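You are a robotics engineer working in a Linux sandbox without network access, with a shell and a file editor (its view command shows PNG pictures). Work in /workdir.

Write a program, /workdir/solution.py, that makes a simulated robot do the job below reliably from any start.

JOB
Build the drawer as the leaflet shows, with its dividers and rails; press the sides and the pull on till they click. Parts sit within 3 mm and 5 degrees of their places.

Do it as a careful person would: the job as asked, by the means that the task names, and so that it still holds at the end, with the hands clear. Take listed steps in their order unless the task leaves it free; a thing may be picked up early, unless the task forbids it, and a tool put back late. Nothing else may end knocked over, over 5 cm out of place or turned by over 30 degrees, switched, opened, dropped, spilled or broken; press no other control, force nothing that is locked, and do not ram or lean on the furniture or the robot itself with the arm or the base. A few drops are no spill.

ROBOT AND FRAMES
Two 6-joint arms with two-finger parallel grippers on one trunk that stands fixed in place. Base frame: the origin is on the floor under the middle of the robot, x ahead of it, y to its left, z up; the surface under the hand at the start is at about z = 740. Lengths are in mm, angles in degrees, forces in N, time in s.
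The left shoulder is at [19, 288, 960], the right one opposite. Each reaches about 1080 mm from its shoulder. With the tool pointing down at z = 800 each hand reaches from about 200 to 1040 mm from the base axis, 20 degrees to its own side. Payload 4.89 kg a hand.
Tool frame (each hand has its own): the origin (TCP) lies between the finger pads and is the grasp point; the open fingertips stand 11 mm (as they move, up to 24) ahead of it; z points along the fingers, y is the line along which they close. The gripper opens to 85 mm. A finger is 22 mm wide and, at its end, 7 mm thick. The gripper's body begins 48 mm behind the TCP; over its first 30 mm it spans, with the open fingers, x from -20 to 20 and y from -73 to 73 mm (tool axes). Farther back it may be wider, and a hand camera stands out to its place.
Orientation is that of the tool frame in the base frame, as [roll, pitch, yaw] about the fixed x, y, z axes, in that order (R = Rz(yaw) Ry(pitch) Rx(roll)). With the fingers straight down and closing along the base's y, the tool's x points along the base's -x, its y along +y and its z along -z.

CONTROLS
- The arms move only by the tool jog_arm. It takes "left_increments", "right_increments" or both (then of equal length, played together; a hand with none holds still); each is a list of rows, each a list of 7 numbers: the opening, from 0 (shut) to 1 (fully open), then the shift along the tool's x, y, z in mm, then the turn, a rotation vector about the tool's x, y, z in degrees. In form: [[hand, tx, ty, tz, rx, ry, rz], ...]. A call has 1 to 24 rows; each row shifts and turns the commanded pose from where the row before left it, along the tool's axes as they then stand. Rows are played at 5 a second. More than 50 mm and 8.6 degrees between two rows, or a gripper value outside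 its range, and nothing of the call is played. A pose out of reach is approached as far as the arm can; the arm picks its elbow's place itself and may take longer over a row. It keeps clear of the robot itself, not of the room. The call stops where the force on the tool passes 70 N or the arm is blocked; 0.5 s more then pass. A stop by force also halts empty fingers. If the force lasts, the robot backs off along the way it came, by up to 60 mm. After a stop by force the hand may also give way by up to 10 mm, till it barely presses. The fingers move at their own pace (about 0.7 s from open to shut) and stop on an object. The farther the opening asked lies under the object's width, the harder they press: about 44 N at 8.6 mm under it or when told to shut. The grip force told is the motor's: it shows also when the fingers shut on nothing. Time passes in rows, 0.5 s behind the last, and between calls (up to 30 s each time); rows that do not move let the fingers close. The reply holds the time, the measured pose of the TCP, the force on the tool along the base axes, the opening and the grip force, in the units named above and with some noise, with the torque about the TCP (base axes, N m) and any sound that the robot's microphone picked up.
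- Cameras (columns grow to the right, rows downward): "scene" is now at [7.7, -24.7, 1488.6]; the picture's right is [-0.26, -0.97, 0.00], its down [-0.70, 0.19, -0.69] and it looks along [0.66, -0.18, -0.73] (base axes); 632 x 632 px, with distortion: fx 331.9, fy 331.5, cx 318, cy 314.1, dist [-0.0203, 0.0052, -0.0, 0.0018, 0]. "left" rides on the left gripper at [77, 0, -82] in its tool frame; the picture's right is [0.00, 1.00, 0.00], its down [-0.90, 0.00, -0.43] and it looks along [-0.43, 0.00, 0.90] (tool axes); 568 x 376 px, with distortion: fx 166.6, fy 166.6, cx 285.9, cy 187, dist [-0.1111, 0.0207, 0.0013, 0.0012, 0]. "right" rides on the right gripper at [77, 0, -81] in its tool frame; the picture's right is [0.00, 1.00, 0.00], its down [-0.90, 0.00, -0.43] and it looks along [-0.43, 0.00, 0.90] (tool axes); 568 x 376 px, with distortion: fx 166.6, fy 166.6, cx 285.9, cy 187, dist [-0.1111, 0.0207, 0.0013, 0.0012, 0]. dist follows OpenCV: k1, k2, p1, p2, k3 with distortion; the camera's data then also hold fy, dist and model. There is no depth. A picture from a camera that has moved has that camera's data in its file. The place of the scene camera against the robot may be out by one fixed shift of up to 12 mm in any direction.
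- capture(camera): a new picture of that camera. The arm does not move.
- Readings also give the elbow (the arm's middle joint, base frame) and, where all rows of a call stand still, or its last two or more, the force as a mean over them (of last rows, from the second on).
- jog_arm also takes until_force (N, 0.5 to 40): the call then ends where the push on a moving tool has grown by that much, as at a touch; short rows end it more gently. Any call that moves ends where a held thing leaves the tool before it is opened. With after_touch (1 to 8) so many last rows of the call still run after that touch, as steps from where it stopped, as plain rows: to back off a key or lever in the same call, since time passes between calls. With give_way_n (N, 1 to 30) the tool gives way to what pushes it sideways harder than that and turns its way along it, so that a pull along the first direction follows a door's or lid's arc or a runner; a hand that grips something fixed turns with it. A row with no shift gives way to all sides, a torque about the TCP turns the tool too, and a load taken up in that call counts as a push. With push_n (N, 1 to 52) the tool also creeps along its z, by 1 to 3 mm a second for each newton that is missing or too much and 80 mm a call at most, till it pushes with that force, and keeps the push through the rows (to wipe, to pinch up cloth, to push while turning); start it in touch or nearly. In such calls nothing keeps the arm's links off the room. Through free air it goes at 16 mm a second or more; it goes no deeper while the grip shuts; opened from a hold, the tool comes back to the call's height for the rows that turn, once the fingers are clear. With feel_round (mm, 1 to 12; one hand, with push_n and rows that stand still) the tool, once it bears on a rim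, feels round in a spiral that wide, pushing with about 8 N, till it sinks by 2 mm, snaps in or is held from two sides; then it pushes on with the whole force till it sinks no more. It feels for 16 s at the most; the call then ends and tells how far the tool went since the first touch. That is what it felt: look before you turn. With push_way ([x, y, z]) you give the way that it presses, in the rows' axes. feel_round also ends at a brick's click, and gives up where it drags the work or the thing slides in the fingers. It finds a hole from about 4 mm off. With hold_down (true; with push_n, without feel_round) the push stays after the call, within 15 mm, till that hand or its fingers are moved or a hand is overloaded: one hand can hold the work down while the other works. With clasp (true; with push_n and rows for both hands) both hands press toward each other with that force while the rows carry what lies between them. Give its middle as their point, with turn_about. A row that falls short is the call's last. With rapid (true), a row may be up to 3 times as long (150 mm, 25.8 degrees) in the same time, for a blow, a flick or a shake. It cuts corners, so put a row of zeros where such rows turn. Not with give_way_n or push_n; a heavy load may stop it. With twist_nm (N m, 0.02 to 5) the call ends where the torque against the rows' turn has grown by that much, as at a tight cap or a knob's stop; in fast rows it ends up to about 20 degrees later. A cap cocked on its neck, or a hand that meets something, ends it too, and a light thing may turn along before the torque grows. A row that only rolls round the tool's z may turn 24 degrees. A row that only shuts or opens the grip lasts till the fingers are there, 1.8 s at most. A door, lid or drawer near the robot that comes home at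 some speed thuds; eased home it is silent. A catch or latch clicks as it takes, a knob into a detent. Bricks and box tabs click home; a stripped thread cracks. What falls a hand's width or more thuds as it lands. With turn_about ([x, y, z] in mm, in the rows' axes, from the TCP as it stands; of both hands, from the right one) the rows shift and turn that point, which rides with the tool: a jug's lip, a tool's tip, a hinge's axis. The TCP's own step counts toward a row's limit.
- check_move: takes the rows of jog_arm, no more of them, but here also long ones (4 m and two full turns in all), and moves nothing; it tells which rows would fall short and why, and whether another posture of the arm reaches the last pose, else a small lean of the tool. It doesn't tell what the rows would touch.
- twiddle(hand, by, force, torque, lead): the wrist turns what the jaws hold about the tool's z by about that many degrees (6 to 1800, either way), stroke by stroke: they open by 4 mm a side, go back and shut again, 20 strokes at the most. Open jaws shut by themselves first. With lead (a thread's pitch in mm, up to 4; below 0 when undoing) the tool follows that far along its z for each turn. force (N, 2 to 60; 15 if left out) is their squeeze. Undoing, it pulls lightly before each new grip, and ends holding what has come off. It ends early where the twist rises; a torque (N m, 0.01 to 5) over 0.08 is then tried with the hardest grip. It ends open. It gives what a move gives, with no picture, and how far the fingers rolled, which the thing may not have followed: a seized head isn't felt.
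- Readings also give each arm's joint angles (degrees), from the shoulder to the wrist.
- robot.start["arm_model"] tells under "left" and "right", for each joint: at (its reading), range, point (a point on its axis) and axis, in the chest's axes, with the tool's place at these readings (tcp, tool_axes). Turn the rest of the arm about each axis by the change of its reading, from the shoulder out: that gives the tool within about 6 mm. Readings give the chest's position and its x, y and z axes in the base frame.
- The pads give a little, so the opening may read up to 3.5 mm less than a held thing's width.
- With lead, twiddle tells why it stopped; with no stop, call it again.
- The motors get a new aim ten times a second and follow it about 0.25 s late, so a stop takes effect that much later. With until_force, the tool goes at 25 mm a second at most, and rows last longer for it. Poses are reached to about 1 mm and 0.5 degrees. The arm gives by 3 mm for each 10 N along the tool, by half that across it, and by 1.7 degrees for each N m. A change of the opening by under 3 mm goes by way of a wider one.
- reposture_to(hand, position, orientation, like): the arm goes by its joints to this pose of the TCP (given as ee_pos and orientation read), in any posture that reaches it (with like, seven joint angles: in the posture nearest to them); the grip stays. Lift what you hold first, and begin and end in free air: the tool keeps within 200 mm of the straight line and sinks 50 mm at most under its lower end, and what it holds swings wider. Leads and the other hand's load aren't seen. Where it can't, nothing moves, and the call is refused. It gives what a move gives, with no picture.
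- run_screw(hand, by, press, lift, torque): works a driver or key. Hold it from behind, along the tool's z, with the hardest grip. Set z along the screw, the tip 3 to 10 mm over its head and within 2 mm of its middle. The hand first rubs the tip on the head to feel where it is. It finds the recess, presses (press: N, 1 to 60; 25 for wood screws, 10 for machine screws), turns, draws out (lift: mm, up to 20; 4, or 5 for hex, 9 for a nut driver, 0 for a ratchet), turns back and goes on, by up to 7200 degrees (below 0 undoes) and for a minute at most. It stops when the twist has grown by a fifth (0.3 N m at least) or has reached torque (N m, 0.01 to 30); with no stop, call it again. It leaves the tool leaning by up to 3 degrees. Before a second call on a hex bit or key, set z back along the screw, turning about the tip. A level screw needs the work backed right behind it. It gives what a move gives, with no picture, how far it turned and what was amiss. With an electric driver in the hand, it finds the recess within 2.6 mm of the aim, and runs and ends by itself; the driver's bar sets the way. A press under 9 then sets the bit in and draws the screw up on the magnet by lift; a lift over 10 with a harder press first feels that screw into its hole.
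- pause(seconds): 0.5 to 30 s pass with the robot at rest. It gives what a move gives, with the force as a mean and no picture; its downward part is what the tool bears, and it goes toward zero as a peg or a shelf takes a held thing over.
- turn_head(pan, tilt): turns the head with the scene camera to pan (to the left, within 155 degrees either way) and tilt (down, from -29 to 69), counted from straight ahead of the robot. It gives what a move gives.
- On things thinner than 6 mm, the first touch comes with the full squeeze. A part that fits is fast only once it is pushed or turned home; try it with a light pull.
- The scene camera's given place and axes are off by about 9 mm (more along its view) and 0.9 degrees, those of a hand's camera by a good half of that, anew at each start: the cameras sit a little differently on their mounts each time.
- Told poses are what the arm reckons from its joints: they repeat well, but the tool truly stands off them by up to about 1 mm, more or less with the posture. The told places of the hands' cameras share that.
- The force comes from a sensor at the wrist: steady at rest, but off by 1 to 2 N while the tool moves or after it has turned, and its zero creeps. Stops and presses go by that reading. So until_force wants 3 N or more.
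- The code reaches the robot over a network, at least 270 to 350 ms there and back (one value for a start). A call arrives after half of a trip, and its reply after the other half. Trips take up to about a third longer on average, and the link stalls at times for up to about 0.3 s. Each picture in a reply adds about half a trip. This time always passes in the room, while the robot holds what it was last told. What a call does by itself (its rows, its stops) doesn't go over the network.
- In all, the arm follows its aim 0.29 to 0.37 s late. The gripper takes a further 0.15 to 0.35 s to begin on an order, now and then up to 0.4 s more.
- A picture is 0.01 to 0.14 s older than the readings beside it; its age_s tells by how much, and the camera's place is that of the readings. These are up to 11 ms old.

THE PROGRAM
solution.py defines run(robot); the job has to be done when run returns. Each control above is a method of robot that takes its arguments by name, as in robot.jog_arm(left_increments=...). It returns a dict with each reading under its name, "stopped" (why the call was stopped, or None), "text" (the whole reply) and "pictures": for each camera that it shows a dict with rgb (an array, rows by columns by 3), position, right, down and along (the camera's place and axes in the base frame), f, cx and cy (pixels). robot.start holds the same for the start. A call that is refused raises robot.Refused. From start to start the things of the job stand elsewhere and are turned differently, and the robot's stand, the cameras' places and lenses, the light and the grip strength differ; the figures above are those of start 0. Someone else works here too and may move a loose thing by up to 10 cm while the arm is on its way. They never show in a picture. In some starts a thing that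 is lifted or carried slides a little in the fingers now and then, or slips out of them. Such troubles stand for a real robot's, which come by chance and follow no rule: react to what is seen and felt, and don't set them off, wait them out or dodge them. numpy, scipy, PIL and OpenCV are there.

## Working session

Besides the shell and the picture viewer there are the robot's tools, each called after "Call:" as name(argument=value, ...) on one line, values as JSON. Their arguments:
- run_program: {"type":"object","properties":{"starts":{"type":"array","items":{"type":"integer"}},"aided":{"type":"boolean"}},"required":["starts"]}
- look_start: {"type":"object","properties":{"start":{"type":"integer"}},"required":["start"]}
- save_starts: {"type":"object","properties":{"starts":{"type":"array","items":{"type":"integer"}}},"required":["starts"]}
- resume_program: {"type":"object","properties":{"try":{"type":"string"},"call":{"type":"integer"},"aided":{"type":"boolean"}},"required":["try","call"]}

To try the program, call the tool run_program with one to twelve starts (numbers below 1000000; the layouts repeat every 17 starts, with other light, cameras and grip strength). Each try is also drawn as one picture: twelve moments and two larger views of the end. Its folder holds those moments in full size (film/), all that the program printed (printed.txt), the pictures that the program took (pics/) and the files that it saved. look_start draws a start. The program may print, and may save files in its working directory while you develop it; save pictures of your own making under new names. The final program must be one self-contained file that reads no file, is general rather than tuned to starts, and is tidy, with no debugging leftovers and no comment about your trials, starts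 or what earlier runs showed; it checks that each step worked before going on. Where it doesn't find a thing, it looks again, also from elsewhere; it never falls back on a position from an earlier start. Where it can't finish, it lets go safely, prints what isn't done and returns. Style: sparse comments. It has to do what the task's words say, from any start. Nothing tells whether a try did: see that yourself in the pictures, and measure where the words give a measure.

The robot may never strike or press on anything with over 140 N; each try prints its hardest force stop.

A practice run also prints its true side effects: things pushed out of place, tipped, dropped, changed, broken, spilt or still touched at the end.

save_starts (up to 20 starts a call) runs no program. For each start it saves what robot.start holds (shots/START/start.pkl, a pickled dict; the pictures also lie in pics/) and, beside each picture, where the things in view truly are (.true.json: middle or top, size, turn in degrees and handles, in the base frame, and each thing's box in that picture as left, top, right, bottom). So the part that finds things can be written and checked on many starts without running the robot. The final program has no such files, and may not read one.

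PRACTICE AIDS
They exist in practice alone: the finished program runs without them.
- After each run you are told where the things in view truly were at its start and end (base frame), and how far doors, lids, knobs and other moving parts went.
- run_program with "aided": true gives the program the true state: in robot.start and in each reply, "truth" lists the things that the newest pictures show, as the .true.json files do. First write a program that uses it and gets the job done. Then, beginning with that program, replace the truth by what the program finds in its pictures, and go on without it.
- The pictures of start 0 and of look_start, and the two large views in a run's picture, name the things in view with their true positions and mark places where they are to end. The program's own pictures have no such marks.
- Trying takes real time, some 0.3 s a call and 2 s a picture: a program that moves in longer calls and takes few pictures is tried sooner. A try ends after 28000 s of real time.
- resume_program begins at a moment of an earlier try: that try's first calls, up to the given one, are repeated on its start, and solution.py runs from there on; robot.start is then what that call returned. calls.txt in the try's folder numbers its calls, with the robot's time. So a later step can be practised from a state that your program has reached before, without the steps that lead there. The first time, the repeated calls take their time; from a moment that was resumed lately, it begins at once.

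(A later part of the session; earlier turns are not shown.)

```bash
cd /workdir; cat dev/src/20_arm.py dev/src/30_plan.py
```

```text
def aimed(p, yaw, lean=(0, 0)):
    """A tool pose pointing down, turned by yaw, its tip swung toward lean (degrees along x and y)."""
    return Pose(p, turn((lean[1], -lean[0], 0)) @ turn((0, 0, yaw)) @ DOWN)


def yaw_and_lean(pose):
    z = pose.R[:, 2]
    side = np.hypot(z[0], z[1])
    lean = z[:2] * np.degrees(np.arctan2(side, -z[2])) / max(side, 1e-9)
    return Pose(R=turn((-lean[1], lean[0], 0)) @ pose.R @ DOWN).yaw, lean


class Arm:
    def __init__(self, robot, side, sounds):
        self.robot, self.side = robot, side
        start = robot.start
        model = start["arm_model"][side]
        point = np.array(model["point"]) + start["chest position"]
        hinge = np.array(model["axis"][1])
        in_plane = lambda v: np.linalg.norm(v - hinge * (v @ hinge))
        self.base = point[0]
        self.stretch = in_plane(point[3] - point[1]) + in_plane(point[4] - point[3])
        self.offset = (point[6] - point[0]) @ hinge
        self.wrist = np.hypot(*(point[6] - point[5])[:2])
        self.hand = point[5][2] - model["tcp"][2] - start["chest position"][2]
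        self.opening, self.sounds = 1.0, sounds
        self.bench = self.partner = self.hold = None
        self.read(start)
        self.mount = self.pose.inv() * told_pose(start["pictures"][side])
        self.camera = Frame(self.mount, Frame.LOOKING)
        self.aim = self.pose

    def read(self, reply):
        get = lambda name: reply[f"{self.side}_{name}"]
        self.pose = Pose(get("ee_pos"), Rotation.from_euler("xyz", get("orientation"), degrees=True).as_matrix())
        self.force, self.gap = np.array(get("force"), float), get("finger_gap")

    def call(self, name, **arguments):
        try:
            self.reply = getattr(self.robot, name)(**arguments)
        except self.robot.Refused as refusal:
            raise Trouble(f"{name} was refused: {refusal}")
        self.sounds += re.findall(r"\b(snap|pop)\b", self.reply["text"])
        for arm in (self, self.partner):
            if f"{arm.side}_ee_pos" in self.reply:
                arm.read(self.reply)
        for arm in (self, self.partner):
            if arm.hold and (arm.gap < arm.hold.width / 2 or "left the tool" in (self.reply.get("stopped") or "")):
                self.aim, name = self.pose, arm.hold.thing.kind.name
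                arm.unload()
                raise Trouble(f"the {name} slipped out of the fingers")

    def unload(self):
        thing, self.hold = self.hold.thing, None
        thing.local, thing.parent = self.pose * thing.local, None

    def posture(self, pose):
        """Reach to spare (mm), bearing of the arm's plane, roll of the last joint and the forearm's end."""
        z = pose.R[:, 2]
        w = pose.p - self.hand * z - self.base
        bearing = np.arctan2(w[1], w[0]) - np.arcsin(np.clip(self.offset / np.hypot(w[0], w[1]), -1, 1))
        hinge = np.array([-np.sin(bearing), np.cos(bearing), 0.0])
        out = unit(np.cross(z, hinge))
        forearm = w - self.offset * hinge - self.wrist * out
        roll = np.degrees(np.arctan2(-out @ pose.R[:, 1], -out @ pose.R[:, 0]))
        return self.stretch - np.linalg.norm(forearm), np.degrees(bearing), roll, self.base + forearm

    def room(self, pose):
        """How far the arm stays from the wall at the table's right end."""
        if self.bench is None:
            return np.inf
        points = np.array([self.posture(pose)[3], pose((0, 0, -self.hand)), pose((0, 0, -70)), pose(self.mount.p)])
        return (self.bench.pose.inv()(points)[:, 0] - (70, 60, 75, 35)).min() + BENCH.shape.size[0] / 2 + 20

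    def shadow(self, pose):
        """Points along the arm as seen from above."""
        joints = np.array([self.base, self.posture(pose)[3], pose((0, 0, -self.hand)), pose.p, pose(self.mount.p)])[:, :2]
        return np.concatenate([np.linspace(a, b, 12) for a, b in zip(joints, joints[1:])])

    def strain(self, pose):
        """Grows as the pose nears the end of the reach, the wrist's stop or the wall; infinite beyond them."""
        spare, _, roll, _ = self.posture(pose)
        room = self.room(pose)
        if spare < 8 or abs(roll) > 172 or room < 0 or np.hypot(*(pose.p - self.base)[:2]) < 280:
            return np.inf
        return 10 / spare + 2 / (173 - abs(roll)) + 10 / (room + 3)

    def drawn_in(self, pose, spare=20.0, room=25.0):
        """The pose shifted as little as it takes to be within reach and off the wall."""
        for _ in range(12):
            short, tight = spare - self.posture(pose)[0], room - self.room(pose)
            if short > 0:
                pose = pose.shifted(unit((self.base - pose.p) * [1, 1, 0]) * (short + 0.5))
            elif tight > 0:
                pose = pose.shifted(self.bench.pose.R[:, 0] * (tight + 0.5))
        return pose

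    def leaned(self, pose, spare=8.0):
        """The pose leaned as little as it takes to be within reach."""
        axis = np.cross(unit((pose.p - self.base) * [1, 1, 0]), UP)
        for _ in range(50):
            if self.posture(pose)[0] >= spare:
                break
            pose = Pose(pose.p, turn(axis) @ pose.R)
        return pose

    def unwound(self, pose):
        yaw, lean = yaw_and_lean(pose)
        _, bearing, roll, _ = self.posture(pose)
        return np.r_[pose.p, bearing + roll + wrap(yaw - bearing - roll), lean @ turn((0, 0, yaw))[:2, :2]]

    def route(self, goals, step):
        """Poses from here through the goals, turning the way the wrist's stops allow."""
        poses, here = [], self.aim
        for goal in goals:
            a, b = self.unwound(here), self.unwound(goal)
            angle = abs(b[3] - a[3]) + np.linalg.norm(b[4:] - a[4:])
            n = int(max(1, np.ceil(np.linalg.norm(b[:3] - a[:3]) / step), np.ceil(angle / 7.5)))
            for k in range(1, n):
                v = a + (b - a) * k / n
                poses.append(self.drawn_in(aimed(v[:3], v[3], turn((0, 0, v[3]))[:2, :2] @ v[4:]), 4.0, -5.0))
            poses.append(goal)
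            here = goal
        return poses

    def play(self, poses, **options):
        """Plays the poses as rows; tells whether the arm got through them unstopped."""
        rows, here = [], self.aim
        for pose in poses:
            n = int(np.ceil(max(np.linalg.norm(pose.p - here.p) / 48, np.linalg.norm(turn_of(here.R.T @ pose.R)) / 8.4, 1)))
            between = [here.toward(pose, k / n) for k in range(1, n)]
            for there in between + [pose]:
                step = here.inv() * there
                rows.append(([float(v) for v in (self.opening, *step.p, *turn_of(step.R))], there))
                here = there
        for i in range(0, len(rows), 24):
            batch = rows[i:i + 24]
            self.call("jog_arm", **{f"{self.side}_increments": [r for r, _ in batch]}, **options)
            if self.reply["stopped"] or "out of reach" in self.reply["text"]:
                self.aim = self.pose
                return False
            self.aim = batch[-1][1]
        return True

    def go(self, *goals, step=40.0):
        for _ in range(2):
            done = self.play(self.route(goals, step) + [goals[-1]])
            self.aim = self.pose
            if self.reply["stopped"]:
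                raise Trouble(f"the {self.side} arm was stopped: {self.reply['stopped']}")
            if done and np.linalg.norm(self.pose.p - goals[-1].p) < 5:
                return
            goals = goals[-1:]
        raise Trouble(f"the {self.side} arm does not get to {goals[-1].p.round()}")

    def travel(self, goal, height):
        """Up to the height if need be, across, and down to the goal."""
        ends = [self.leaned(pose.raised(height - pose.p[2])) if pose.p[2] < height - 2 else None for pose in (self.aim, goal)]
        self.go(*[pose for pose in ends if pose], goal)

    def feel(self, goal, force, step=4.0):
        """Moves straight to the goal unless the hand meets this force; tells whether it got there."""
        here = self.aim
        n = int(np.ceil(np.linalg.norm(goal.p - here.p) / step)) or 1
        return self.play([here.toward(goal, k / n) for k in range(1, n + 1)], until_force=force)

    def stir(self, top, depth, radius, force):
        """Sinks from the top pose in small circles, so that an edge finds its slot."""
        angles = np.arange(int(depth / 0.22)) * np.pi / 4
        poses = [top.shifted((radius * np.cos(a), radius * np.sin(a), -depth * a / angles[-1])) for a in angles]
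        return self.play(poses + [top.raised(-depth - k) for k in (0, 1.2, 2.4)], until_force=force)

    def grip(self, gap, rows=5):
        self.opening = float(np.clip(gap / 85.0, 0, 1))
        self.play([self.aim] * rows)

    def park(self):
        self.travel(aimed((self.base[0] + 310, self.base[1], TABLE + 330), 0), TABLE + 260)

    def look(self):
        self.call("capture", camera=self.side)
        view = View(self.reply["pictures"][self.side], self)
        self.aim = self.pose = view.tool
        return view

    def look_from(self, eye, yaw, lean=(0, 0)):
        for _ in range(3):
            pose = aimed((0, 0, 0), yaw, lean)
            pose = self.drawn_in(pose.shifted(eye - pose(self.mount.p)))
            roll = self.posture(pose)[2]
            yaw -= roll - np.clip(roll, -160, 160)
        self.travel(pose, TABLE + 190)
        return self.look()


@functools.cache
def gripper_points(gap):
    """Points filling the hand, its fingers and its camera, in the tool's frame."""
    boxes = [around(83, 17, 0, 17, -114, -80), around(0, 42, 0, 42, -100, -80), around(0, 20, 0, 24, -80, -48)]
    levels = -88, -66, -22, -15, 12, 24
    widths = 68, max(66, gap / 2 + 31), gap / 2 + 30, gap / 2 + 13, gap / 2 + 13, gap / 2 + 8
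    for z, side in itertools.product({*levels, *range(-84, 24, 4)}, (1, -1)):
        half_x = 11 if z > -15 else 19
        boxes.append((-half_x, half_x, side * gap / 2, side * np.interp(z, levels, widths), z, z))
    spots = lambda a, b: np.linspace(a, b, int(np.ceil(abs(b - a) / 8)) + 1)
    grids = [np.meshgrid(*[spots(*ends) for ends in np.reshape(box, (3, 2))]) for box in boxes]
    return np.concatenate([np.stack(grid, -1).reshape(-1, 3) for grid in grids])


def touches(points, things, margin):
    return any(within(thing.pose.inv()(points), thing.shape.boxes, margin).any() for thing in things)


def clamped(kind, pose):
    """A part's pose in the tool's frame as the shut pads leave it: centred and, unless it is squat, flat against them."""
    x, y = unit(pose.R[:, 0] * [1, 0, 1]), np.array([0.0, np.sign(pose.R[1, 1]), 0.0])
    if kind.shape.size[1] > kind.shape.size[2]:
        y = unit(pose.R[:, 1] - x * (x @ pose.R[:, 1]))
    R = np.stack([x, y, np.cross(x, y)], 1)
    return Pose(pose.p * [1, 0, 1] + (0, R[1, 2] * kind.shape.size[2] / 2, 0), R)


@dataclass(eq=False)
class Hold:
    """grip: the tool in the part's frame. place: where the part goes, in the drawer."""
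    arm: Arm
    thing: Thing
    grip: Pose
    place: Pose
    gap: float
    origin: Pose = None

    @property
    def width(self):
        return self.thing.shape.size[1]


def grips(kind, mount):
    """Ways to take a part of this kind as (cost, the tool in the part's frame, opening), the handiest first."""
    width, height = kind.shape.size[1:]
    leans = 0, 8, -8, 16, -16, 24, -24, 32, -32
    result = []
    for way, offset, pitch, roll, (depth, play, tight) in itertools.product(
            (0, 180), np.arange(-kind.slack, kind.slack + 1, 10), leans, leans[:5] if kind.flat else (0,),
            ((20, 20, 0.0), (14, 16, 1.0), (9, 13, 2.5))):
        grip = Pose((offset, 0, -depth), turn((roll, 0, 0)) @ turn((0, pitch, 0)) @ turn((0, 0, way)) @ DOWN) * Pose((0, 0, -12))
        if kind.flat:
            grip = grip.raised(3 - height - grip(gripper_points(width + play))[:, 2].min())
        x, _, z = grip.inv()((kind.mark * (1 if way else -1), 0, 0)) - mount.p
        blind = np.degrees(np.arctan2(x, z)) > 20
        cost = 2.0 * abs(offset) / (kind.slack + 1) + 0.12 * abs(pitch) + 0.4 * abs(roll) + 3 * blind + tight
        result.append((cost, grip, width + play))
    return sorted(result, key=lambda way: way[0])


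def plan(step, things, arms, drawer, others):
    """The handiest hold by which an arm can both take one of the things and set it in its place."""
    kind, best = step.kind, (np.inf, None)
    places = [step.place, step.place * HALF_TURN] if kind.either_way else [step.place]
    for cost, grip, gap in grips(kind, arms[0].mount):
        if cost >= best[0]:
            break
        held = clamped(kind, grip.inv()).inv()
        shut, fingers = held(gripper_points(kind.shape.size[1] + 3)), gripper_points(gap)
        if within(shut, kind.shape.boxes[:1]).any() or within(shut, kind.shape.boxes[1:], 3).any():
            continue
        for arm, thing, place in itertools.product(arms, things, places):
            take, put = thing.pose * grip, drawer.pose * place * held
            total = cost + sum(arm.strain(pose) for pose in (take, take.raised(50), put, put.raised(step.entries[0] + 30)))
            around_it = [other for other in others if other is not thing]
            if total < best[0] and not touches(take(fingers), around_it, 3) and not touches(put(fingers), around_it, 3):
                best = total, Hold(arm, thing, grip, place, gap)
    return best[1]


def lookout(arm, worker, tool, part, others):
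    """Where the idle hand best stands to see the face of a part that the worker's tool holds at this pose."""
    target, busy, best = part((0, 0, -30)), worker.shadow(tool), (np.inf, None)
    for bearing, way, (far, high, lean) in itertools.product(
            range(0, 360, 10), (90, -90), ((270, 190, 15), (320, 220, 15), (380, 230, 22))):
        out = turn((0, 0, bearing))[:, 0]
        pose = aimed((0, 0, 0), bearing + way, -lean * out[:2])
        pose = pose.shifted(target + far * out + high * UP - pose(arm.mount.p))
        apart = np.linalg.norm(arm.shadow(pose)[:, None] - busy, axis=2).min()
        cost = arm.strain(pose) + far / 100 + 4 * (out @ part.R[:, 0]) ** 4 + 60 / max(apart - 170, 1e-3)
        if cost < best[0] and not touches(pose(gripper_points(85)), others, 30):
            best = cost, pose
    return best[1]
```

```bash
cd /workdir; cat dev/src/40_job.py dev/src/90_dev.py dev/trace.py
```

```text
class Job:
    def __init__(self, robot):
        self.robot, self.sounds = robot, []
        self.arms = left, right = [Arm(robot, side, self.sounds) for side in ("left", "right")]
        left.partner, right.partner = right, left
        self.active = self.bench = self.drawer = self.grey = self.post = self.wanted = None
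        self.loose, self.built = [], []
        self.todo = list(LEAFLET)

    @property
    def assembly(self):
        return [self.drawer, *self.built]

    @property
    def standing(self):
        return self.assembly + [thing for thing in self.loose if thing.parent is None]

    def height(self, hanging=25):
        """Where the hand travels so that what hangs below it clears everything."""
        return max(thing.pose.p[2] for thing in self.standing) + hanging + 25

    def use(self, arm):
        if self.active not in (None, arm):
            self.active.park()
        self.active = arm

    def shade(self, views, bottom):
        spots = bottom.pose([(x, y, 0) for x in (-80, 0, 80) for y in (-70, -10, 70)])
        seen = np.concatenate([view.colours(spots, self.built) for view in views])
        return np.median(seen, 0) + 4 if len(seen) else np.full(3, 150.0)

    def find_bottom(self, views, area, half, cell):
        for pose in outlines(views[:1], area, half, BOTTOM.tops[0], BOTTOM.shape.size, 6, cell):
            ways = [pose * Pose.flat(0, 0, 0, yaw) for yaw in (0, 90, 180, 270)]
            scores = [greenness(views, way) for way in ways]
            if max(scores) > 0.08:
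                return Thing(BOTTOM, ways[np.argmax(scores)])
        return None

    def glance(self):
        return View(self.robot.capture(camera="scene")["pictures"]["scene"])

    def overview(self):
        for arm in self.arms:
            arm.park()
        pan, tilt = self.robot.start["head pan, tilt"]
        for aside in (0, 20, -20):
            if aside:
                self.robot.turn_head(pan=pan + aside, tilt=tilt)
            view = self.glance()
            ahead = view.pose.p + view.pose.R[:, 2] * (TABLE - view.pose.p[2]) / view.pose.R[2, 2]
            pose = outlines([view], Pose(ahead), (800, 800), TABLE, BENCH.shape.size, 1, 14.0)[0]
            self.bench = Thing(BENCH, pose if pose.R[:, 1] @ pose.p < 0 else pose * HALF_TURN)
            fit([view], [self.bench], {self.bench: LEVEL}, reaches=(6, 4, 3))
            self.drawer = self.find_bottom([view], self.bench.pose, (500, 340), 5.0)
            if self.drawer:
                break
        else:
            raise Trouble("the drawer's bottom is nowhere to be seen")
        for arm in self.arms:
            arm.bench = self.bench

    def calibrate(self, arm):
        """Finds how the hand's camera truly sits, from views of the bottom at several turns of the wrist."""
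        middle = self.drawer.pose.p
        bearing = arm.posture(aimed(middle, 0))[1]
        axes = turn((0, 0, bearing))
        views = [arm.look_from(middle + axes @ offset, bearing + roll, axes[:2, 0] * lean) for offset, roll, lean in (
            ((-30, 0, 340), 0, 0), ((0, 60, 255), -100, 0), ((30, -70, 370), -140, 0), ((-130, 0, 295), 0, 22),
            ((0, -60, 265), 100, 0), ((-40, 70, 370), 140, 0))]
        bottom = self.find_bottom(views, self.drawer.pose, (230, 230), 3.0)
        if not bottom:
            raise Trouble("the drawer's bottom is not where it was seen")
        fit(views, [bottom], {bottom: LEVEL, arm.camera: (4, 4, 6, 0.5, 0.5, 0.5)}, reaches=(14, 11, 9, 9, 6, 6, 4, 3, 2, 1.5, 1))
        if min(support([view], bottom) for view in views) < 0.45:
            raise Trouble("the views of the bottom disagree")
        self.drawer.local, self.grey = bottom.local, self.shade(views, bottom)
        return views

    def survey(self, first=False):
        views = []
        for arm, side in zip(self.arms, (1, -1)):
            self.use(arm)
            arm.opening = 1.0
            if first:
                views += self.calibrate(arm)
            for along, depth, height in ((130, -60, 350), (260, 230, 370), (440, 130, 380), (330, 0, 330)):
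                views.append(arm.look_from(self.bench.pose((side * along, depth, height)), self.bench.pose.yaw - 90))
        self.loose = []
        for kind in PARTS:
            count = sum(step.kind is kind for step in self.todo)
            if count:
                self.loose += find(kind, count, views, self.bench.pose, (600, 340), self.standing, self.grey)

    def search(self, thing):
        """Looks all round where the thing was last seen; tells whether it has turned up."""
        spot = Pose((*thing.pose.p[:2], TABLE), self.bench.pose.R)
        yaw = self.bench.pose.yaw - 90
        arm = min(self.arms, key=lambda arm: np.linalg.norm(arm.base - spot.p))
        self.use(arm)
        arm.opening = 1.0
        views = [arm.look_from(spot(eye), yaw) for eye in (
            (-150, -60, 290), (-130, 150, 300), (0, 40, 350), (130, 150, 300), (150, -60, 290))]
        known = [other for other in self.standing if other is not thing]
        found = find(thing.kind, 1, views, spot, (330, 330), known, self.grey)
        if found:
            thing.local = found[0].local
        return bool(found)

    def confirm(self, thing, views, fresh, least):
        others = [other for other in self.standing if other is not thing]
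        before = thing.pose
        fit(views, [thing], {thing: (4, 4, 0, 0, 0, 1.5)}, others, reaches=(4, 2.5, 1.5, 1))
        if np.linalg.norm(thing.pose.p - before.p) > 8 or max(support([view], thing, others) for view in fresh) < least:
            raise Trouble(f"the {thing.kind.name} is not where it was seen")

    def take(self, hold):
        arm, thing = hold.arm, hold.thing
        self.use(arm)
        arm.opening = 1.0
        yaw = yaw_and_lean(thing.pose * hold.grip)[0]
        eyes = [thing.pose.p + turn((0, 0, yaw)) @ (-40, aside, 250) for aside in (-110, 110)]
        views = [arm.look_from(eye, yaw) for eye in sorted(eyes, key=lambda eye: np.linalg.norm(eye - arm.aim.p))]
        self.confirm(thing, views, views, 0.38)
        arm.opening = hold.gap / 85
        arm.travel((thing.pose * hold.grip).raised(50), self.height())
        views.append(arm.look())
        self.confirm(thing, views, views[-1:], 0.15)
        if not arm.feel(thing.pose * hold.grip, 10):
            raise Trouble(f"the fingers do not get down to the {thing.kind.name}")
        arm.grip(0, 7)
        if abs(arm.gap - hold.width + 1) > 3.5:
            arm.grip(hold.gap)
            raise Trouble(f"the fingers did not close on the {thing.kind.name}")
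        arm.hold, hold.origin = hold, thing.pose
        thing.local, thing.parent = clamped(thing.kind, arm.pose.inv() * thing.pose), Frame.HOLDING
        arm.go(arm.aim.raised(48), step=12)

    def release(self, hold):
        arm = hold.arm
        arm.play([arm.pose.raised(0.1)])
        arm.unload()
        arm.grip(hold.gap)
        arm.go(arm.aim.raised(50), step=17)

    def put_back(self, hold):
        arm, seat = hold.arm, hold.origin * hold.thing.local.inv()
        arm.travel(seat.raised(35), self.height(hold.thing.shape.size[2] + 15))
        if arm.feel(seat.raised(21), 10) and not hold.thing.kind.flat:
            arm.stir(seat.raised(21), 9, 1.5, 12)
        arm.feel(seat.raised(-8), 8, 2)
        self.release(hold)

    def watch(self, hold, views):
        """Looks with both hands, and fits the drawer and the other hand's place to what they see."""
        own, side = hold.arm.look(), hold.arm.partner.look()
        side.hand, side.holder, side.screens = self.post, own.hand, [Thing(HAND, Pose(), own.hand)]
        views.append(own)
        free = {self.drawer: LEVEL, self.post: (3, 3, 3, 0.3, 0.3, 0.3), **{view.hand: SWAY for view in views}}
        priors = {self.post: side.tool, **{view.hand: view.tool for view in views}}
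        fit([*views, side], self.assembly, free, [hold.thing], reaches=(5, 3, 2, 1.5, 1), priors=priors)
        if overall([own, side], self.assembly, [hold.thing]) < 0.35:
            raise Trouble("the drawer is not where it was seen")
        return own, side

    def line_up(self, hold, views):
        """Looks, and gives the pose of the tool at which the held part sits in its place."""
        thing = hold.thing
        own, side = self.watch(hold, views)
        before, tries = thing.local, []
        for slide, pitch in itertools.product((0, 4, -4, 8, 12), (0, 2, -2, 4, -4, 6, -6)):
            thing.local = Pose((0, 0, slide), turn((0, pitch, 0))) * before
            tries.append((support([side], thing, self.assembly, 2.5) - 0.001 * (abs(slide) + 2 * abs(pitch)), thing.local))
        fits = []
        for local in [before] + [local for _, local in sorted(tries, key=lambda pair: -pair[0])[:3]]:
            thing.local = local
            fit([own, side], [thing], {thing: (3, 1, 3, 2 if thing.kind is PULL else 0.1, 2, 1)}, self.assembly, (4, 2.5, 1.5, 1))
            fits.append((sum(support([view], thing, self.assembly) for view in (own, side)), thing.local))
        thing.local = max(fits, key=lambda pair: pair[0])[1]
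        return own.tool * own.hand.local.inv() * self.drawer.pose * hold.place * thing.local.inv()

    def above(self, hold, seat):
        """How far the higher end of the held part stands above its place."""
        ends = hold.thing.local(row((-0.5, 0.5)) * hold.thing.shape.size)
        return (hold.arm.pose(ends) - seat(ends))[:, 2].max()

    def bring(self, step, hold):
        """Carries the part to just above its place, with the other hand looking on."""
        arm, thing, entry = hold.arm, hold.thing, step.entries[0]
        seat = self.drawer.pose * hold.place * thing.local.inv()
        height = self.height(thing.shape.size[2] + 15)
        aside = hold.place.p * [1, 1, 0] @ self.drawer.pose.R.T
        aside = seat.R[:, 1] * -np.sign(seat.R[:, 1] @ aside + 1e-6) * 50
        arm.travel(arm.leaned(seat.shifted(aside + UP * max(height - seat.p[2], entry + 50))), height)
        views = [arm.look()]
        fit(views, self.assembly, {self.drawer: LEVEL}, [thing], reaches=(5, 3, 2, 1.5))
        if overall(views, self.assembly, [thing]) < 0.3:
            raise Trouble("the drawer is not where it was seen")
        seat = self.drawer.pose * hold.place * thing.local.inv()
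        arm.travel(seat.raised(entry + 30), arm.aim.p[2])
        post = lookout(arm.partner, arm, seat, (self.drawer.pose * hold.place).raised(entry), self.standing)
        arm.partner.travel(post, TABLE + 260)
        self.post = Frame(arm.partner.pose)
        arm.go(self.line_up(hold, views).raised(entry + 8))
        return self.line_up(hold, views)

    def insert(self, step, hold, seat):
        """Lowers the part past every edge that may catch it, and down to its place."""
        arm, stuck = hold.arm, Trouble(f"the {hold.thing.kind.name} does not go in")
        for entry in step.entries:
            for radius in (1.2, 1.6, 2.0, 2.5):
                if arm.feel(seat.raised(entry + 2.5), 12):
                    arm.stir(seat.raised(entry + 2.5), 8, radius, 14)
                seat = self.line_up(hold, [])
                if self.above(hold, seat) < entry - 3:
                    break
                arm.go(arm.aim.raised(18), step=9)
                arm.go(seat.raised(entry + 8), step=9)
                seat = self.line_up(hold, [])
            else:
                raise stuck
        arm.feel(seat.raised(4), 12)
        for force in (10, 15, 20):
            arm.feel(seat.raised(-8), force, 1.5)
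            seat = self.line_up(hold, [])
            if "snap" in self.sounds if step.clicks else self.above(hold, seat) < 4:
                return
        if self.above(hold, seat) > 5:
            raise stuck

    def press(self, arm, thing):
        """Presses on the part's top with shut fingers till it clicks."""
        yaw = yaw_and_lean(arm.aim)[0] if thing.kind is PULL else wrap(2 * (thing.pose.yaw + 90 - arm.posture(arm.aim)[1])) / 2 + arm.posture(arm.aim)[1]
        spot = aimed(thing.pose((0, 11 if thing.kind is PULL else 0, 24)), yaw)
        self.use(arm)
        arm.opening = 0.0
        arm.travel(arm.leaned(spot.raised(20)), self.height())
        self.sounds.clear()
        for force in (20, 35):
            if "snap" not in self.sounds:
                arm.feel(arm.aim.raised(-40), force, 2.0)
        arm.go(arm.aim.raised(50))
        return "snap" in self.sounds

    def sits(self, hold):
        """Tells whether the part, let go of, is seen in its place."""
        thing = hold.thing
        thing.local, thing.parent = hold.place, self.drawer
        try:
            views = self.watch(hold, [])
            fit(views, [thing], {thing: (1, 1, 3, 0.5, 1, 0.5)}, self.assembly, (4, 2.5, 1.5, 1))
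            return misfit(thing, hold.place) < 4.5 and support(views, thing, self.assembly) > 0.3
        finally:
            thing.local, thing.parent = thing.pose, None

    def set_in(self, step, hold):
        arm, thing = hold.arm, hold.thing
        seat = self.bring(step, hold)
        self.sounds.clear()
        self.insert(step, hold, seat)
        clicked, popped = "snap" in self.sounds, "pop" in self.sounds
        self.release(hold)
        sits = self.sits(hold)
        arm.partner.park()
        if step.clicks and not (clicked and not popped) and not self.press(arm, thing):
            if thing.kind is PULL:
                thing.local = thing.local * HALF_TURN
            raise Trouble(f"the {thing.kind.name} does not click")
        if not (sits or step.clicks):
            raise Trouble(f"the {thing.kind.name} does not sit in its place")
        thing.local, thing.parent = hold.place, self.drawer
        self.loose.remove(thing)
        self.built.append(thing)

    def let_go(self):
        """Sets down whatever a hand holds and draws both hands back."""
        for arm in self.arms:
            if arm is not self.active:
                arm.park()
        if self.active.hold:
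            self.put_back(self.active.hold)
        self.active.go(self.active.leaned(self.active.aim.raised(max(self.height() - self.active.aim.p[2], 5))))

    def build(self, step):
        for attempt in range(5):
            self.wanted = None
            try:
                things = [thing for thing in self.loose if thing.kind is step.kind]
                hold = plan(step, things, self.arms, self.drawer, self.standing)
                if not hold:
                    raise Trouble(f"no {step.kind.name} is seen where a hand can take it")
                self.wanted = hold.thing
                self.take(hold)
                return self.set_in(step, hold)
            except Trouble as trouble:
                print(trouble)
                self.let_go()
                if "click" in str(trouble):
                    continue
                if not (self.wanted and self.search(self.wanted)):
                    if self.wanted: return STOP()
                    self.survey()
        raise Trouble(f"the {step.kind.name} is not in its place")

    def work(self):
        self.overview()
        self.survey(first=True)
        while self.todo:
            self.build(self.todo[0])
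            self.todo.pop(0)
        self.active.park()


def STOP():
    raise Trouble("lost")


def run(robot):
    job = Job(robot)
    try:
        job.work()
    except Trouble as trouble:
        print(trouble)


# ---- development logging ----
import pickle, time, traceback, os
np.set_printoptions(suppress=True, precision=2, linewidth=200)
LOG = open('log.txt', 'w'); SHOTS = []; STATE = {'tag': '', 'job': None, 'calls': 0}
def note(*a): print(*a, file=LOG, flush=True)
def six(P): return np.r_[P.p, turn_of(P.R)]
def xyw(P): return np.r_[P.p, P.yaw].round(1)
class Spy:
    def __init__(s, r): s.r = r; s.start = r.start; s.Refused = r.Refused
    def __getattr__(s, name):
        def call(**k):
            t0 = time.time(); r = getattr(s.r, name)(**k); STATE['calls'] += 1; STATE[name] = STATE.get(name, 0) + time.time() - t0
            if name == 'capture' and 'keys' not in STATE: STATE['keys'] = 1; note('capture keys', list(r))
            if name == 'capture' and 'heard' in r['text']: note('   capture', r['text'][-200:].replace('\n', ' / '))
            if name == 'capture': STATE['pic'] = dict(r['pictures'][k['camera']], side=k['camera'], truth=r.get('truth'), call=STATE['calls'])
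            elif name == 'jog_arm':
                h = 'left' if 'left_increments' in k else 'right'; rows = k[h + '_increments']
                extra = [l for l in r['text'].split('\n') if not l.startswith(('left_', 'right_', 'chest', 'head pan', 'time_s'))]
                opts = {a: b for a, b in k.items() if not a.endswith('increments')}
                if r['stopped'] or any(w in r['text'] for w in ('heard', 'out of reach', 'slid', 'slip')):
                    note('   jog', STATE['calls'], h[0], len(rows), opts, np.array(r[h + '_ee_pos']), 'F', np.array(r[h + '_force']), 'T', np.array(r[h + '_wrist_torque']), 'gap', r[h + '_finger_gap'], ' / '.join(extra)[:260])
            return r
        return call
_vi = View.__init__
def _view(s, picture, arm=None):
    _vi(s, picture, arm); j = STATE['job']; s.n = len(SHOTS)
    SHOTS.append(dict(STATE['pic'], gap=s.gap, tag=STATE['tag'], mount=arm and (arm.mount.p, arm.mount.R), camera=arm and (arm.camera.local.p, arm.camera.local.R),
                      things=[(t.kind.name, 'hand' if t.parent is Frame.HOLDING else 'drawer' if t.parent else None, t.local.p, t.local.R) for t in ([j.drawer] if j.drawer else []) + j.built + j.loose]))
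View.__init__ = _view
def traced(cls, name, after):
    f = getattr(cls, name)
    def g(*a, **k):
        t0 = time.time(); old = STATE['tag']; STATE['tag'] = name
        try: r = f(*a, **k)
        except Trouble as e: note(name, 'TROUBLE', e); raise
        finally: STATE['tag'] = old
        after(r, time.time() - t0, *a, **k); return r
    setattr(cls, name, g)
def pr(P): return P.p, P.R
_build = Job.build; STATES = {}
def build(j, step, *a):
    row = lambda t: (t.kind.name, *pr(t.local))
    STATES[STATE['calls']] = dict(start=START[0], todo=len(j.todo), bench=pr(j.bench.local), grey=j.grey, drawer=pr(j.drawer.local), built=[row(t) for t in j.built], loose=[row(t) for t in j.loose], active=j.active and j.active.side,
        arms=[dict(mount=pr(a.mount), camera=pr(a.camera.local), aim=pr(a.aim), opening=a.opening, gap=a.gap) for a in j.arms], scene=getattr(j, 'scene', None) and pr(j.scene.local))
    note('STEP', step.kind.name, 'call', STATE['calls']); pickle.dump(STATES, open('states.pkl', 'wb'))
    return _build(j, step, *a)
Job.build = build; START = []
def restore(j, S):
    kinds = {k.name: k for k in PARTS}; th = lambda r: Thing(kinds[r[0]], Pose(*r[1:]))
    j.todo = LEAFLET[-S['todo']:]; j.bench = Thing(BENCH, Pose(*S['bench'])); j.grey = S['grey']; j.drawer = Thing(BOTTOM, Pose(*S['drawer']))
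    j.built = [th(r) for r in S['built']]; j.loose = [th(r) for r in S['loose']]
    if S.get('scene'): j.scene.local = Pose(*S['scene'])
    for t in j.built: t.parent = j.drawer
    for a, d in zip(j.arms, S['arms']):
        a.mount = Pose(*d['mount']); a.camera.local = Pose(*d['camera']); a.aim = a.pose = Pose(*d['aim']); a.opening = d['opening']; a.gap = d['gap']; a.bench = j.bench
        if a.side == S['active']: j.active = a
exec(open('/workdir/dev/trace.py').read())
_run = run
def run(robot):
    _ji = Job.__init__; spy = Spy(robot); S = None
    if robot.start['time_s'] > 1:
        cfg = {}; exec(open('/workdir/dev/resume.py').read(), cfg)
        S = pickle.load(open('/workdir/runs/%s/states.pkl' % cfg['RUN'], 'rb'))[cfg['CALL']]; spy.start = S['start']; STATE['calls'] = cfg['CALL']
        Job.overview = lambda j: None; _sv = Job.survey
        Job.survey = lambda j, *a, first=False, **k: None if first else _sv(j, *a, **k)
        exec(cfg.get('PATCH', ''), globals())
    START.append(spy.start)
    def ji(s, r):
        STATE['job'] = s; _ji(s, r)
        if S: restore(s, S)
    Job.__init__ = ji; t0 = time.time()
    try: _run(spy)
    except Exception: note(traceback.format_exc()); print('CRASH', traceback.format_exc()[-600:])
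    note('END', STATE['calls'], 'calls', len(SHOTS), 'shots', round(time.time() - t0), 's', 'jog %.0f capture %.0f' % (STATE.get('jog_arm', 0), STATE.get('capture', 0))); pickle.dump(SHOTS, open('shots.pkl', 'wb'))
traced(Job,'overview',lambda r,t,j: note('overview bench',xyw(j.bench.pose),'bottom',xyw(j.drawer.pose),'%.0fs'%t))
traced(Job,'calibrate',lambda r,t,j,a: note('calib',a.side,six(a.mount.inv()*a.camera.local),xyw(j.drawer.pose),np.array([support([v],j.drawer) for v in r]),'%.0fs'%t))
traced(Job,'survey',lambda r,t,j,*a,**k: note('survey','; '.join('%s %s'%(x.kind.name,xyw(x.pose).round().astype(int)) for x in j.loose),'%.0fs'%t))
traced(Job,'confirm',lambda r,t,j,x,V,*a: note('  there','#%d'%V[-1].n,xyw(x.pose),np.array([support([v],x,[o for o in j.standing if o is not x]) for v in V]),'like %.2f'%likeness(V,x,[o for o in j.standing if o is not x],j.grey)))
traced(Job,'take',lambda r,t,j,h: note('take',h.thing.kind.name,r,h.arm.side,'grip',h.grip.p,yaw_and_lean(h.grip),'gap',h.gap,h.arm.gap,'held',six(Pose(R=DOWN)*h.thing.local),'F',h.arm.force,'call',STATE['calls'],'%.0fs'%t))
traced(Job,'set_in',lambda r,t,j,s,h: note('set',s.kind.name,r,'call',STATE['calls'],'%.0fs'%t))

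def true_off(t,v):
    nm={'left side':'left drawer side','right side':'right drawer side','back':'drawer back','front':'drawer front','rail':'gallery rail','pull':'edge pull'}.get(t.kind.name,t.kind.name)
    P=t.seen(v); c=P((0,{'left side':-3,'right side':3,'front':8}.get(t.kind.name,0),-t.shape.size[2]/2))
    for x in (SHOTS[-1]['truth'] or [])+(SHOTS[-2]['truth'] or []):
        if x['name']==nm and np.linalg.norm(x['centre']-c)<30: return 'true dz %.1f h %d/%.1f'%(x['centre'][2]-c[2],x['foot_top_z'][1]-x['foot_top_z'][0]-t.shape.size[2],abs(P.R[2,0])*t.shape.size[0])
    return ''
traced(Job,'watch',lambda r,t,j,*a: STATE.update(seen=r))
def _lu(r,t,j,h,V):
    o,s=STATE['seen']; x=h.thing; d=(j.drawer.pose*h.place).inv()*x.seen(o)
    sup=lambda v: (lambda a:a.sum()/(len(a)+10))(np.concatenate([agreement([v],b,[x,*j.assembly]) for b in j.assembly]))
    note('  line #%d'%o.n,'D',xyw(j.drawer.pose)[[0,1,3]],'s %.2f %.2f %.2f %.2f'%(sup(o),sup(s),support([o],x,j.assembly),support([s],x,j.assembly)),'held',six(Pose(R=DOWN)*x.local)[:3].round(1),'%.1f'%np.degrees(np.arcsin(x.local.R[2,0])),'off',six(d).round(1),true_off(x,o))
traced(Job,'line_up',_lu)
traced(Job,'insert',lambda r,t,j,s,h,seat: note('  insert above seat %.1f'%(h.arm.pose.p[2]-seat.p[2]),'F',h.arm.force,j.sounds,'call',STATE['calls']))
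traced(Job,'press',lambda r,t,j,a,x: note('  press',j.sounds))
traced(Job,'sits',lambda r,t,j,h: note('  sits',r,six((j.drawer.pose*h.place).inv()*h.thing.pose).round(1),'s %.2f %.2f'%tuple(support([v],h.thing,j.assembly) for v in STATE['seen'])))
def _true(x): return [(y['centre'],y['yaw'],y['tilt'],y['foot_top_z']) for s in SHOTS[-3:-2] for y in s['truth'] or [] if x.kind.name.split()[0] in y['name'] and x.kind.name.split()[-1] in y['name']]
traced(Job,'search',lambda r,t,j,x: note('search',r,'#%d'%len(SHOTS),six(x.pose).round(),'TRUE',_true(x),'%.0fs'%t))
traced(Job,'put_back',lambda r,t,j,h: note('put back',six(h.origin.inv()*h.thing.pose).round(1)))
```

View /workdir/start0/pics/000_scene.png

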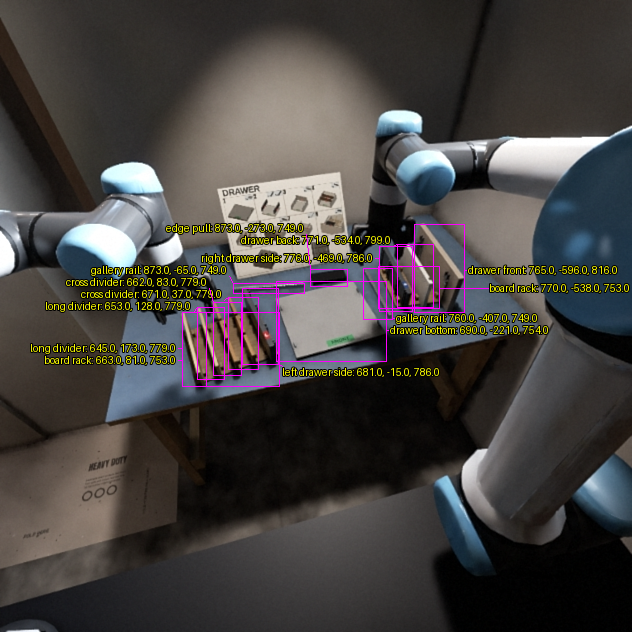

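```bash
cd /workdir; ls; ls runs | tr '\n' ' '; cat dev/ld.py dev/lg.sh dev/t4.py dev/t8.py; sh dev/lg.sh 016_start14 170 | tail -32
```

```text
__pycache__
dev
pics
runs
shots
solution.py
start0
view
002_start2 003_start0 004_start0 005_start0 006_start0 007_start0 008_start0 009_start0 010_start0 010_start1 010_start2 010_start3 010_start4 010_start5 010_start6 010_start7 010_start8 011_start0 012_start0 013_start0 013_start3 013_start5 014_start0 014_start1 014_start11 014_start3 014_start4 014_start5 014_start6 014_start7 014_start8 014_start9 015_start1 015_start11 015_start4 015_start5 015_start8 015_start9 016_start10 016_start12 016_start13 016_start14 016_start15 016_start16 016_start17 016_start20 016_start23 016_start24 016_start4 016_start9 017_start0 018_start10 018_start13 018_start14 018_start16 018_start2 018_start3 018_start7 018_start8 import sys,glob,pickle,json,time,types,numpy as np,cv2
sys.path.insert(0,'/workdir/dev')
from cam import save,grid,gam,ruled
np.set_printoptions(suppress=True,linewidth=200,precision=2)
for f in sorted(glob.glob('/workdir/dev/src/[0-8]*.py')): exec(compile(open(f).read(),f,'exec'))
def start_of(n): return pickle.load(open(f'/workdir/shots/{n%17}/start.pkl','rb'))
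def arms_of(st):
    R=types.SimpleNamespace(start=st); return {s:Arm(R,s,[]) for s in('left','right')}
def load(run,n):
    arms=arms_of(start_of(n)); V=[]
    for p in pickle.load(open(f'/workdir/runs/{run}_start{n}/shots.pkl','rb')):
        side=p.get('side') or p.get('cam'); a=arms.get(side)
        if a: a.gap=p.get('gap') or p['read'][side+'_finger_gap']
        v=View(p,a); v.raw=p; v.side=side; V.append(v)
    return arms,V
def truth(n):
    T=[]
    for t in json.load(open(f'/workdir/shots/{n%17}/pics/000_scene.true.json'))['things']:
        c=t['centre']; top=t['foot_top_z'][1]; y=t['yaw']; nm=t['name']
        P=Pose.flat(c[0],c[1],top,y)
        if nm=='drawer bottom': T.append(Thing(BOTTOM,P.raised(-12)))
        if nm=='drawer back': T.append(Thing(BACK,P))
        if nm=='drawer front': T.append(Thing(FRONT,P*Pose((0,-8,0))))
        if nm=='cross divider': T.append(Thing(CROSS,P))
        if nm=='long divider': T.append(Thing(LONG,P))
        if nm=='gallery rail': T.append(Thing(RAIL,P*Pose.flat(0,0,0,90)))
        if nm=='edge pull': T.append(Thing(PULL,P))
        if nm=='left drawer side': T.append(Thing(LEFT,P*Pose.flat(-3,0,0,90)))
        if nm=='right drawer side': T.append(Thing(RIGHT,P*Pose.flat(3,0,0,90)))
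    return T
def draw(v,things,k=3,box=None,g=.7,others=()):
    im=cv2.resize(gam(np.clip(v.raw['rgb'],0,255),g),None,fx=k,fy=k,interpolation=cv2.INTER_CUBIC)
    for t in things:
        P,uv,al,n=v.outline(t,[*things,*others])
        for q in uv: cv2.circle(im,tuple(np.round(((q+.5)*k-.5)*16).astype(int)),12,(255,0,255),-1,cv2.LINE_AA,4)
    if box: im=im[box[1]*k:box[3]*k,box[0]*k:box[2]*k]
    return im
def six(P): return np.r_[P.p,turn_of(P.R)]
def calibrated(run,n):
    arms,V=load(run,n)
    for s in('left','right'):
        W=[v for v in V if v.side==s][:6]; a=arms[s]; b=truth(n)[0]
        if W: fit(W,[b],{b:(10,10,0,0,0,3),a.camera:(4,4,6,.5,.5,.5)},reaches=(9,6,4,3,2,1.5,1))
    return arms,V,b
def dims(jobs,make,x,reaches=(3,2,1.5,1,1),sig=1.5):
    """jobs: (views, thing, free, others); make(**x) -> Shape, or list of Shapes matching jobs"""
    names=list(x); x0=np.array([x[k] for k in names],float); x=x0.copy()
    def shapes(x):
        s=make(**dict(zip(names,x))); return s if isinstance(s,list) else [s]*len(jobs)
    for reach in reaches:
        S=shapes(x); D=[]
        for k in range(len(x)):
            for e in(1e-3,-1e-3):
                S2=shapes(x+e*np.eye(len(x))[k])
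                if all(len(a.points)==len(b.points) for a,b in zip(S,S2)):break
            Dk=[]
            for a,b in zip(S,S2):
                from scipy.spatial import cKDTree
                d,i=cKDTree(b.points).query(a.points); Dk.append(np.where(d[:,None]<.01,(b.points[i]-a.points)/e,0))
            D.append(Dk)
        A=np.eye(len(x))/sig**2; g=-(x-x0)/sig**2
        for j,(W,t,free,others) in enumerate(jobs):
            t.shape=S[j]
            if free: fit(W,[t],free,others,reaches=(reach,))
            from scipy.spatial import cKDTree
            tree=cKDTree(t.shape.points)
            for v in W:
                P,uv,al,n=v.outline(t,others)
                if not len(P): continue
                off,cl=v.edges(uv,al,n,reach); i=tree.query(t.seen(v).inv()(P))[1]
                J=np.stack([((v.project(P+.1*D[k][j][i]@t.seen(v).R.T)-uv)*n).sum(1)/.1 for k in range(len(x))],1)
                w=cl/(1+(2*off/reach)**2)**2
                A+=J.T@(J*w[:,None]); g+=J.T@(w*off)
        x=x+np.linalg.solve(A,g)
    sd=np.sqrt(np.diag(np.linalg.inv(A)))*.5
    print('  '.join(f'{k}={v:.2f}({s:.2f})' for k,v,s in zip(names,x,sd)))
    for j,S in zip(jobs,shapes(x)): j[1].shape=S
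KINDS={k.name:k for k in (BOTTOM,*PARTS)}
def shots(run,n):
    arms=arms_of(start_of(n)); V=[]; S=pickle.load(open(f'/workdir/runs/{run}_start{n}/shots.pkl','rb'))
    for p in S:
        a=arms.get(p['side'])
        if a: a.gap=p['gap']; a.mount=Pose(*p['mount']); a.camera.local=Pose(*p['camera'])
        v=View(p,a); v.raw=p; v.side=p['side']; v.tag=p['tag']; V.append(v)
    return arms,V
def things_at(v):
    T=[]
    for name,par,p,R in v.raw['things']:
        t=Thing(KINDS[name],Pose(p,R)); t.parent={'hand':Frame.HOLDING,'drawer':T[0] if T else None,None:None}[par]; T.append(t)
    return T
NAMES={'left side':'left drawer side','right side':'right drawer side','back':'drawer back','front':'drawer front','cross divider':'cross divider','long divider':'long divider','rail':'gallery rail','pull':'edge pull','bottom':'drawer bottom'}
def true_of(V,i,t):
    c=t.seen(V[i])((0,0,-t.shape.size[2]/2))
    for k in (i,i+1):
        L=[x for x in (V[k].raw['truth'] if k<len(V) else None) or [] if x['name']==NAMES[t.kind.name] and np.linalg.norm(np.array(x['centre'])-c)<40]
        if L: return L[0]
def show(ims,cols=2,k=1.0,g=.7):
    ims=[cv2.resize(gam(v.raw['rgb'],g),None,fx=k,fy=k,interpolation=cv2.INTER_CUBIC) if hasattr(v,'raw') else v for v in ims]
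    h=max(i.shape[0] for i in ims); w=max(i.shape[1] for i in ims); R=-(-len(ims)//cols); out=np.zeros((R*h,cols*w,3),'u1')
    for n,i in enumerate(ims): out[n//cols*h:n//cols*h+i.shape[0],n%cols*w:n%cols*w+i.shape[1]]=i
    cv2.imwrite('/workdir/view/a.png',out[...,::-1])
sed -E -e 's/(left|right) joints allow a turn[^/]*//; s/stopped in row/row/; s/\{.until_force.: /{/; s/the force on the tool changed by as much as was asked.*/FORCE/; s/\((left|right) hand\)://; s/  */ /g; s/\[ /[/g; s/ \]/]/g; s/array//; s/ sway \[[^]]*\]//' /workdir/runs/$1/log.txt | cut -c1-${2:-200}
exec(open('/workdir/dev/ld.py').read())
BEN={0:(812,-228,0),1:(830,-210,0),2:(820,-210,0),3:(840,-170,0),4:(860,-220,-1),5:(850,-160,1),6:(900,-150,0),7:(895,-205,0),8:(900,-275,0)}
for n in range(17):
    arms=list(arms_of(start_of(n)).values()); T=truth(n); b=T[0]
    if n in BEN:
        for a in arms: a.bench=Thing(BENCH,Pose.flat(*BEN[n][:2],740,BEN[n][2]+90))
    out=[];t0=time.time()
    for st in LEAFLET:
        L=[t for t in T if t.kind is st.kind and t.parent is None]
        if not L: out.append('??'); continue
        h=plan(st,L,arms,b,T)
        if h is None: out.append('NONE'); t=L[0]; t.parent=b; t.local=st.place; continue
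        y,l=yaw_and_lean(h.grip); out.append('%s%d/%d%s'%(h.arm.side[0],(h.grip*Pose((0,0,12))).p[0],round(l[0]),('/r%d'%l[1] if abs(l[1])>1 else '')+{20:'',16:'*',13:'**'}[round(h.gap-st.kind.shape.size[1])]))
        h.thing.parent=b; h.thing.local=h.place
    print(n,' '.join(out),round(time.time()-t0))
exec(open('/workdir/dev/ld.py').read())
import os
RUNS=[('016',n) for n in (10,12,14,15,16,17,20,23,24,9,4)]+[('015',n) for n in (1,4,5,8,9,11)]+[('014',n) for n in (0,3,6,7)]
def survey_of(run,n):
    arms,V=shots(run,n); i=next(k for k,v in enumerate(V) if v.tag not in('overview','calibrate','survey'))if V[-1].tag!='survey' else 23
    i=min(i,len(V)-1); W=[v for v in V[:i] if v.side!='scene'][:20]; K=things_at(V[i])
    J=Job.__new__(Job); J.built=[]; return arms,W,K,J.shade(W[10:16],K[0])
 line #155 D [714.7 -144.1 -89.] s 0.58 0.56 0.62 0.71 held [11. 1. -7.9] 0.0 off [-0.7 -0.3 0.6 0.1 -0. -0.] true dz -0.6 h 0/0.1
 insert above seat 0.3 F [-0.2 0.8 0.6] [] call 374
 sits True [0. 0. 0.3 0.2 -0.2 -0.3] s 0.73 0.76
set rail None call 380 93s
STEP rail call 380
 there #160 [919.7 51.7 758. 91.4] [0.72 0.72] like 0.35
 there #161 [919.7 51.9 758. 91.5] [0.71 0.71 0.77] like 0.36
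take rail None left grip [4.88 0. 11.4] (0.0, ([-24., 0.])) gap 30.0 10.1 held [-0.69 0. -12.48 0. -24.2 0.] F [0. 0.4 0.] call 390 20s
 jog 391 l 24 {} [808.5 -72.9 943.7] F [-0.3 -1.8 0.8] T [-0.28 0.1 -0.06] gap 10.5 / heard: pop
 line #163 D [713.9 -145. -88.9] s 0.72 0.66 0.31 0.24 held [0.7 -0.2 -20.4] -30.7 off [-2.3 -0.6 54.7 0. -6.5 1.2] true dz 4.2 h 94/26.9
 line #165 D [713.8 -145. -88.9] s 0.69 0.66 0.31 0.30 held [-0.7 -0.3 -28.3] -30.6 off [-5.5 -0.1 35. -0.1 -0.1 -0.3] true dz 10.0 h 71/0.3
 line #167 D [713.6 -145. -88.9] s 0.70 0.65 0.47 0.30 held [2.8 -0.1 -35.2] -36.8 off [-0.6 -0.1 17.5 -0.1 -5.8 -0.4] true dz 17.4 h 69/23.8
 line #169 D [713.5 -144.8 -88.9] s 0.69 0.66 0.57 0.27 held [4.9 0.3 -41.2] -36.4 off [-2.9 0.4 0.4 -0.1 0.3 -0.1] true dz 21.6 h 47/1.3
 line #171 D [713.5 -144.9 -88.9] s 0.69 0.66 0.61 0.31 held [4.1 0.4 -40.1] -36.9 off [0.1 -0.3 -6.8 -0.1 -0.7 -0.1] true dz 20.8 h 48/2.8
 insert above seat 3.7 F [-0.3 0.1 -0.6] [] call 414
 sits True [0.6 -0.9 -0.9 -0. -0.3 0.2] s 0.57 0.37
set rail None call 420 90s
STEP pull call 420
 there #176 [906.5 -167. 759. 95.3] [0.78 0.46] like 0.64
 there #177 [906.6 -167. 759. 95.3] [0.78 0.45 0.47] like 0.65
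take pull None right grip [0. 0. 8.] (180.0, ([0., 0.])) gap 66.0 46.4 held [-0.63 -0.03 -7.5 0.47 0.31 -180.] F [0. 0.3 -0.9] call 431 21s
 line #179 D [714.6 -145.2 -89.1] s 0.66 0.68 0.51 0.65 held [0.8 -0.4 -6.6] -0.3 off [-2.2 0.7 46.7 -0.1 -0.7 -0.9] true dz -1.0 h 0/1.4
 line #181 D [714.5 -145.3 -89.1] s 0.65 0.70 0.46 0.54 held [0.8 -0.7 -6.4] -0.6 off [-0.2 0.3 24.7 0.8 -0.1 -0.9] true dz -1.0 h 2/0.1
 line #183 D [714.5 -145.3 -89.] s 0.65 0.71 0.52 0.50 held [1.1 -0.4 -6.2] -0.9 off [-1.3 -0.2 16. 1. -0.4 0.2] true dz -0.3 h 2/0.8
 line #185 D [714.5 -145.4 -89.1] s 0.67 0.67 0.45 0.55 held [0.9 -0.5 -5.9] -0.9 off [2.2 0.8 24.7 0.7 0.3 -0.1] true dz -1.0 h 3/0.6
 line #187 D [714.4 -145.2 -89.] s 0.64 0.69 0.52 0.49 held [0.9 -0.3 -6.3] -0.5 off [0.1 1. 8.6 -0.3 0.3 -1.] true dz 0.1 h 4/0.7
 jog 458 r 8 {10} [567.8 -146.6 884.9] F [3.5 -0.6 0.5] T [0.05 -0.26 -0.29] gap 46.8 / heard: snap / row 8 FORCE
 line #189 D [714.5 -145.5 -88.9] s 0.65 0.71 0.53 0.53 held [0.3 0.1 -5.9] -1.0 off [-0. 0.4 0.5 0.7 -0.7 -0.3] true dz -0.8 h 0/1.4
 insert above seat 0.0 F [3.5 -0.6 0.5] ['snap'] call 460
 sits True [0.1 -0.1 0.6 0.1 -0.1 0.2] s 0.58 0.60
set pull None call 466 122s
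END 467 calls 193 shots 1924 s jog 937 capture 317
```

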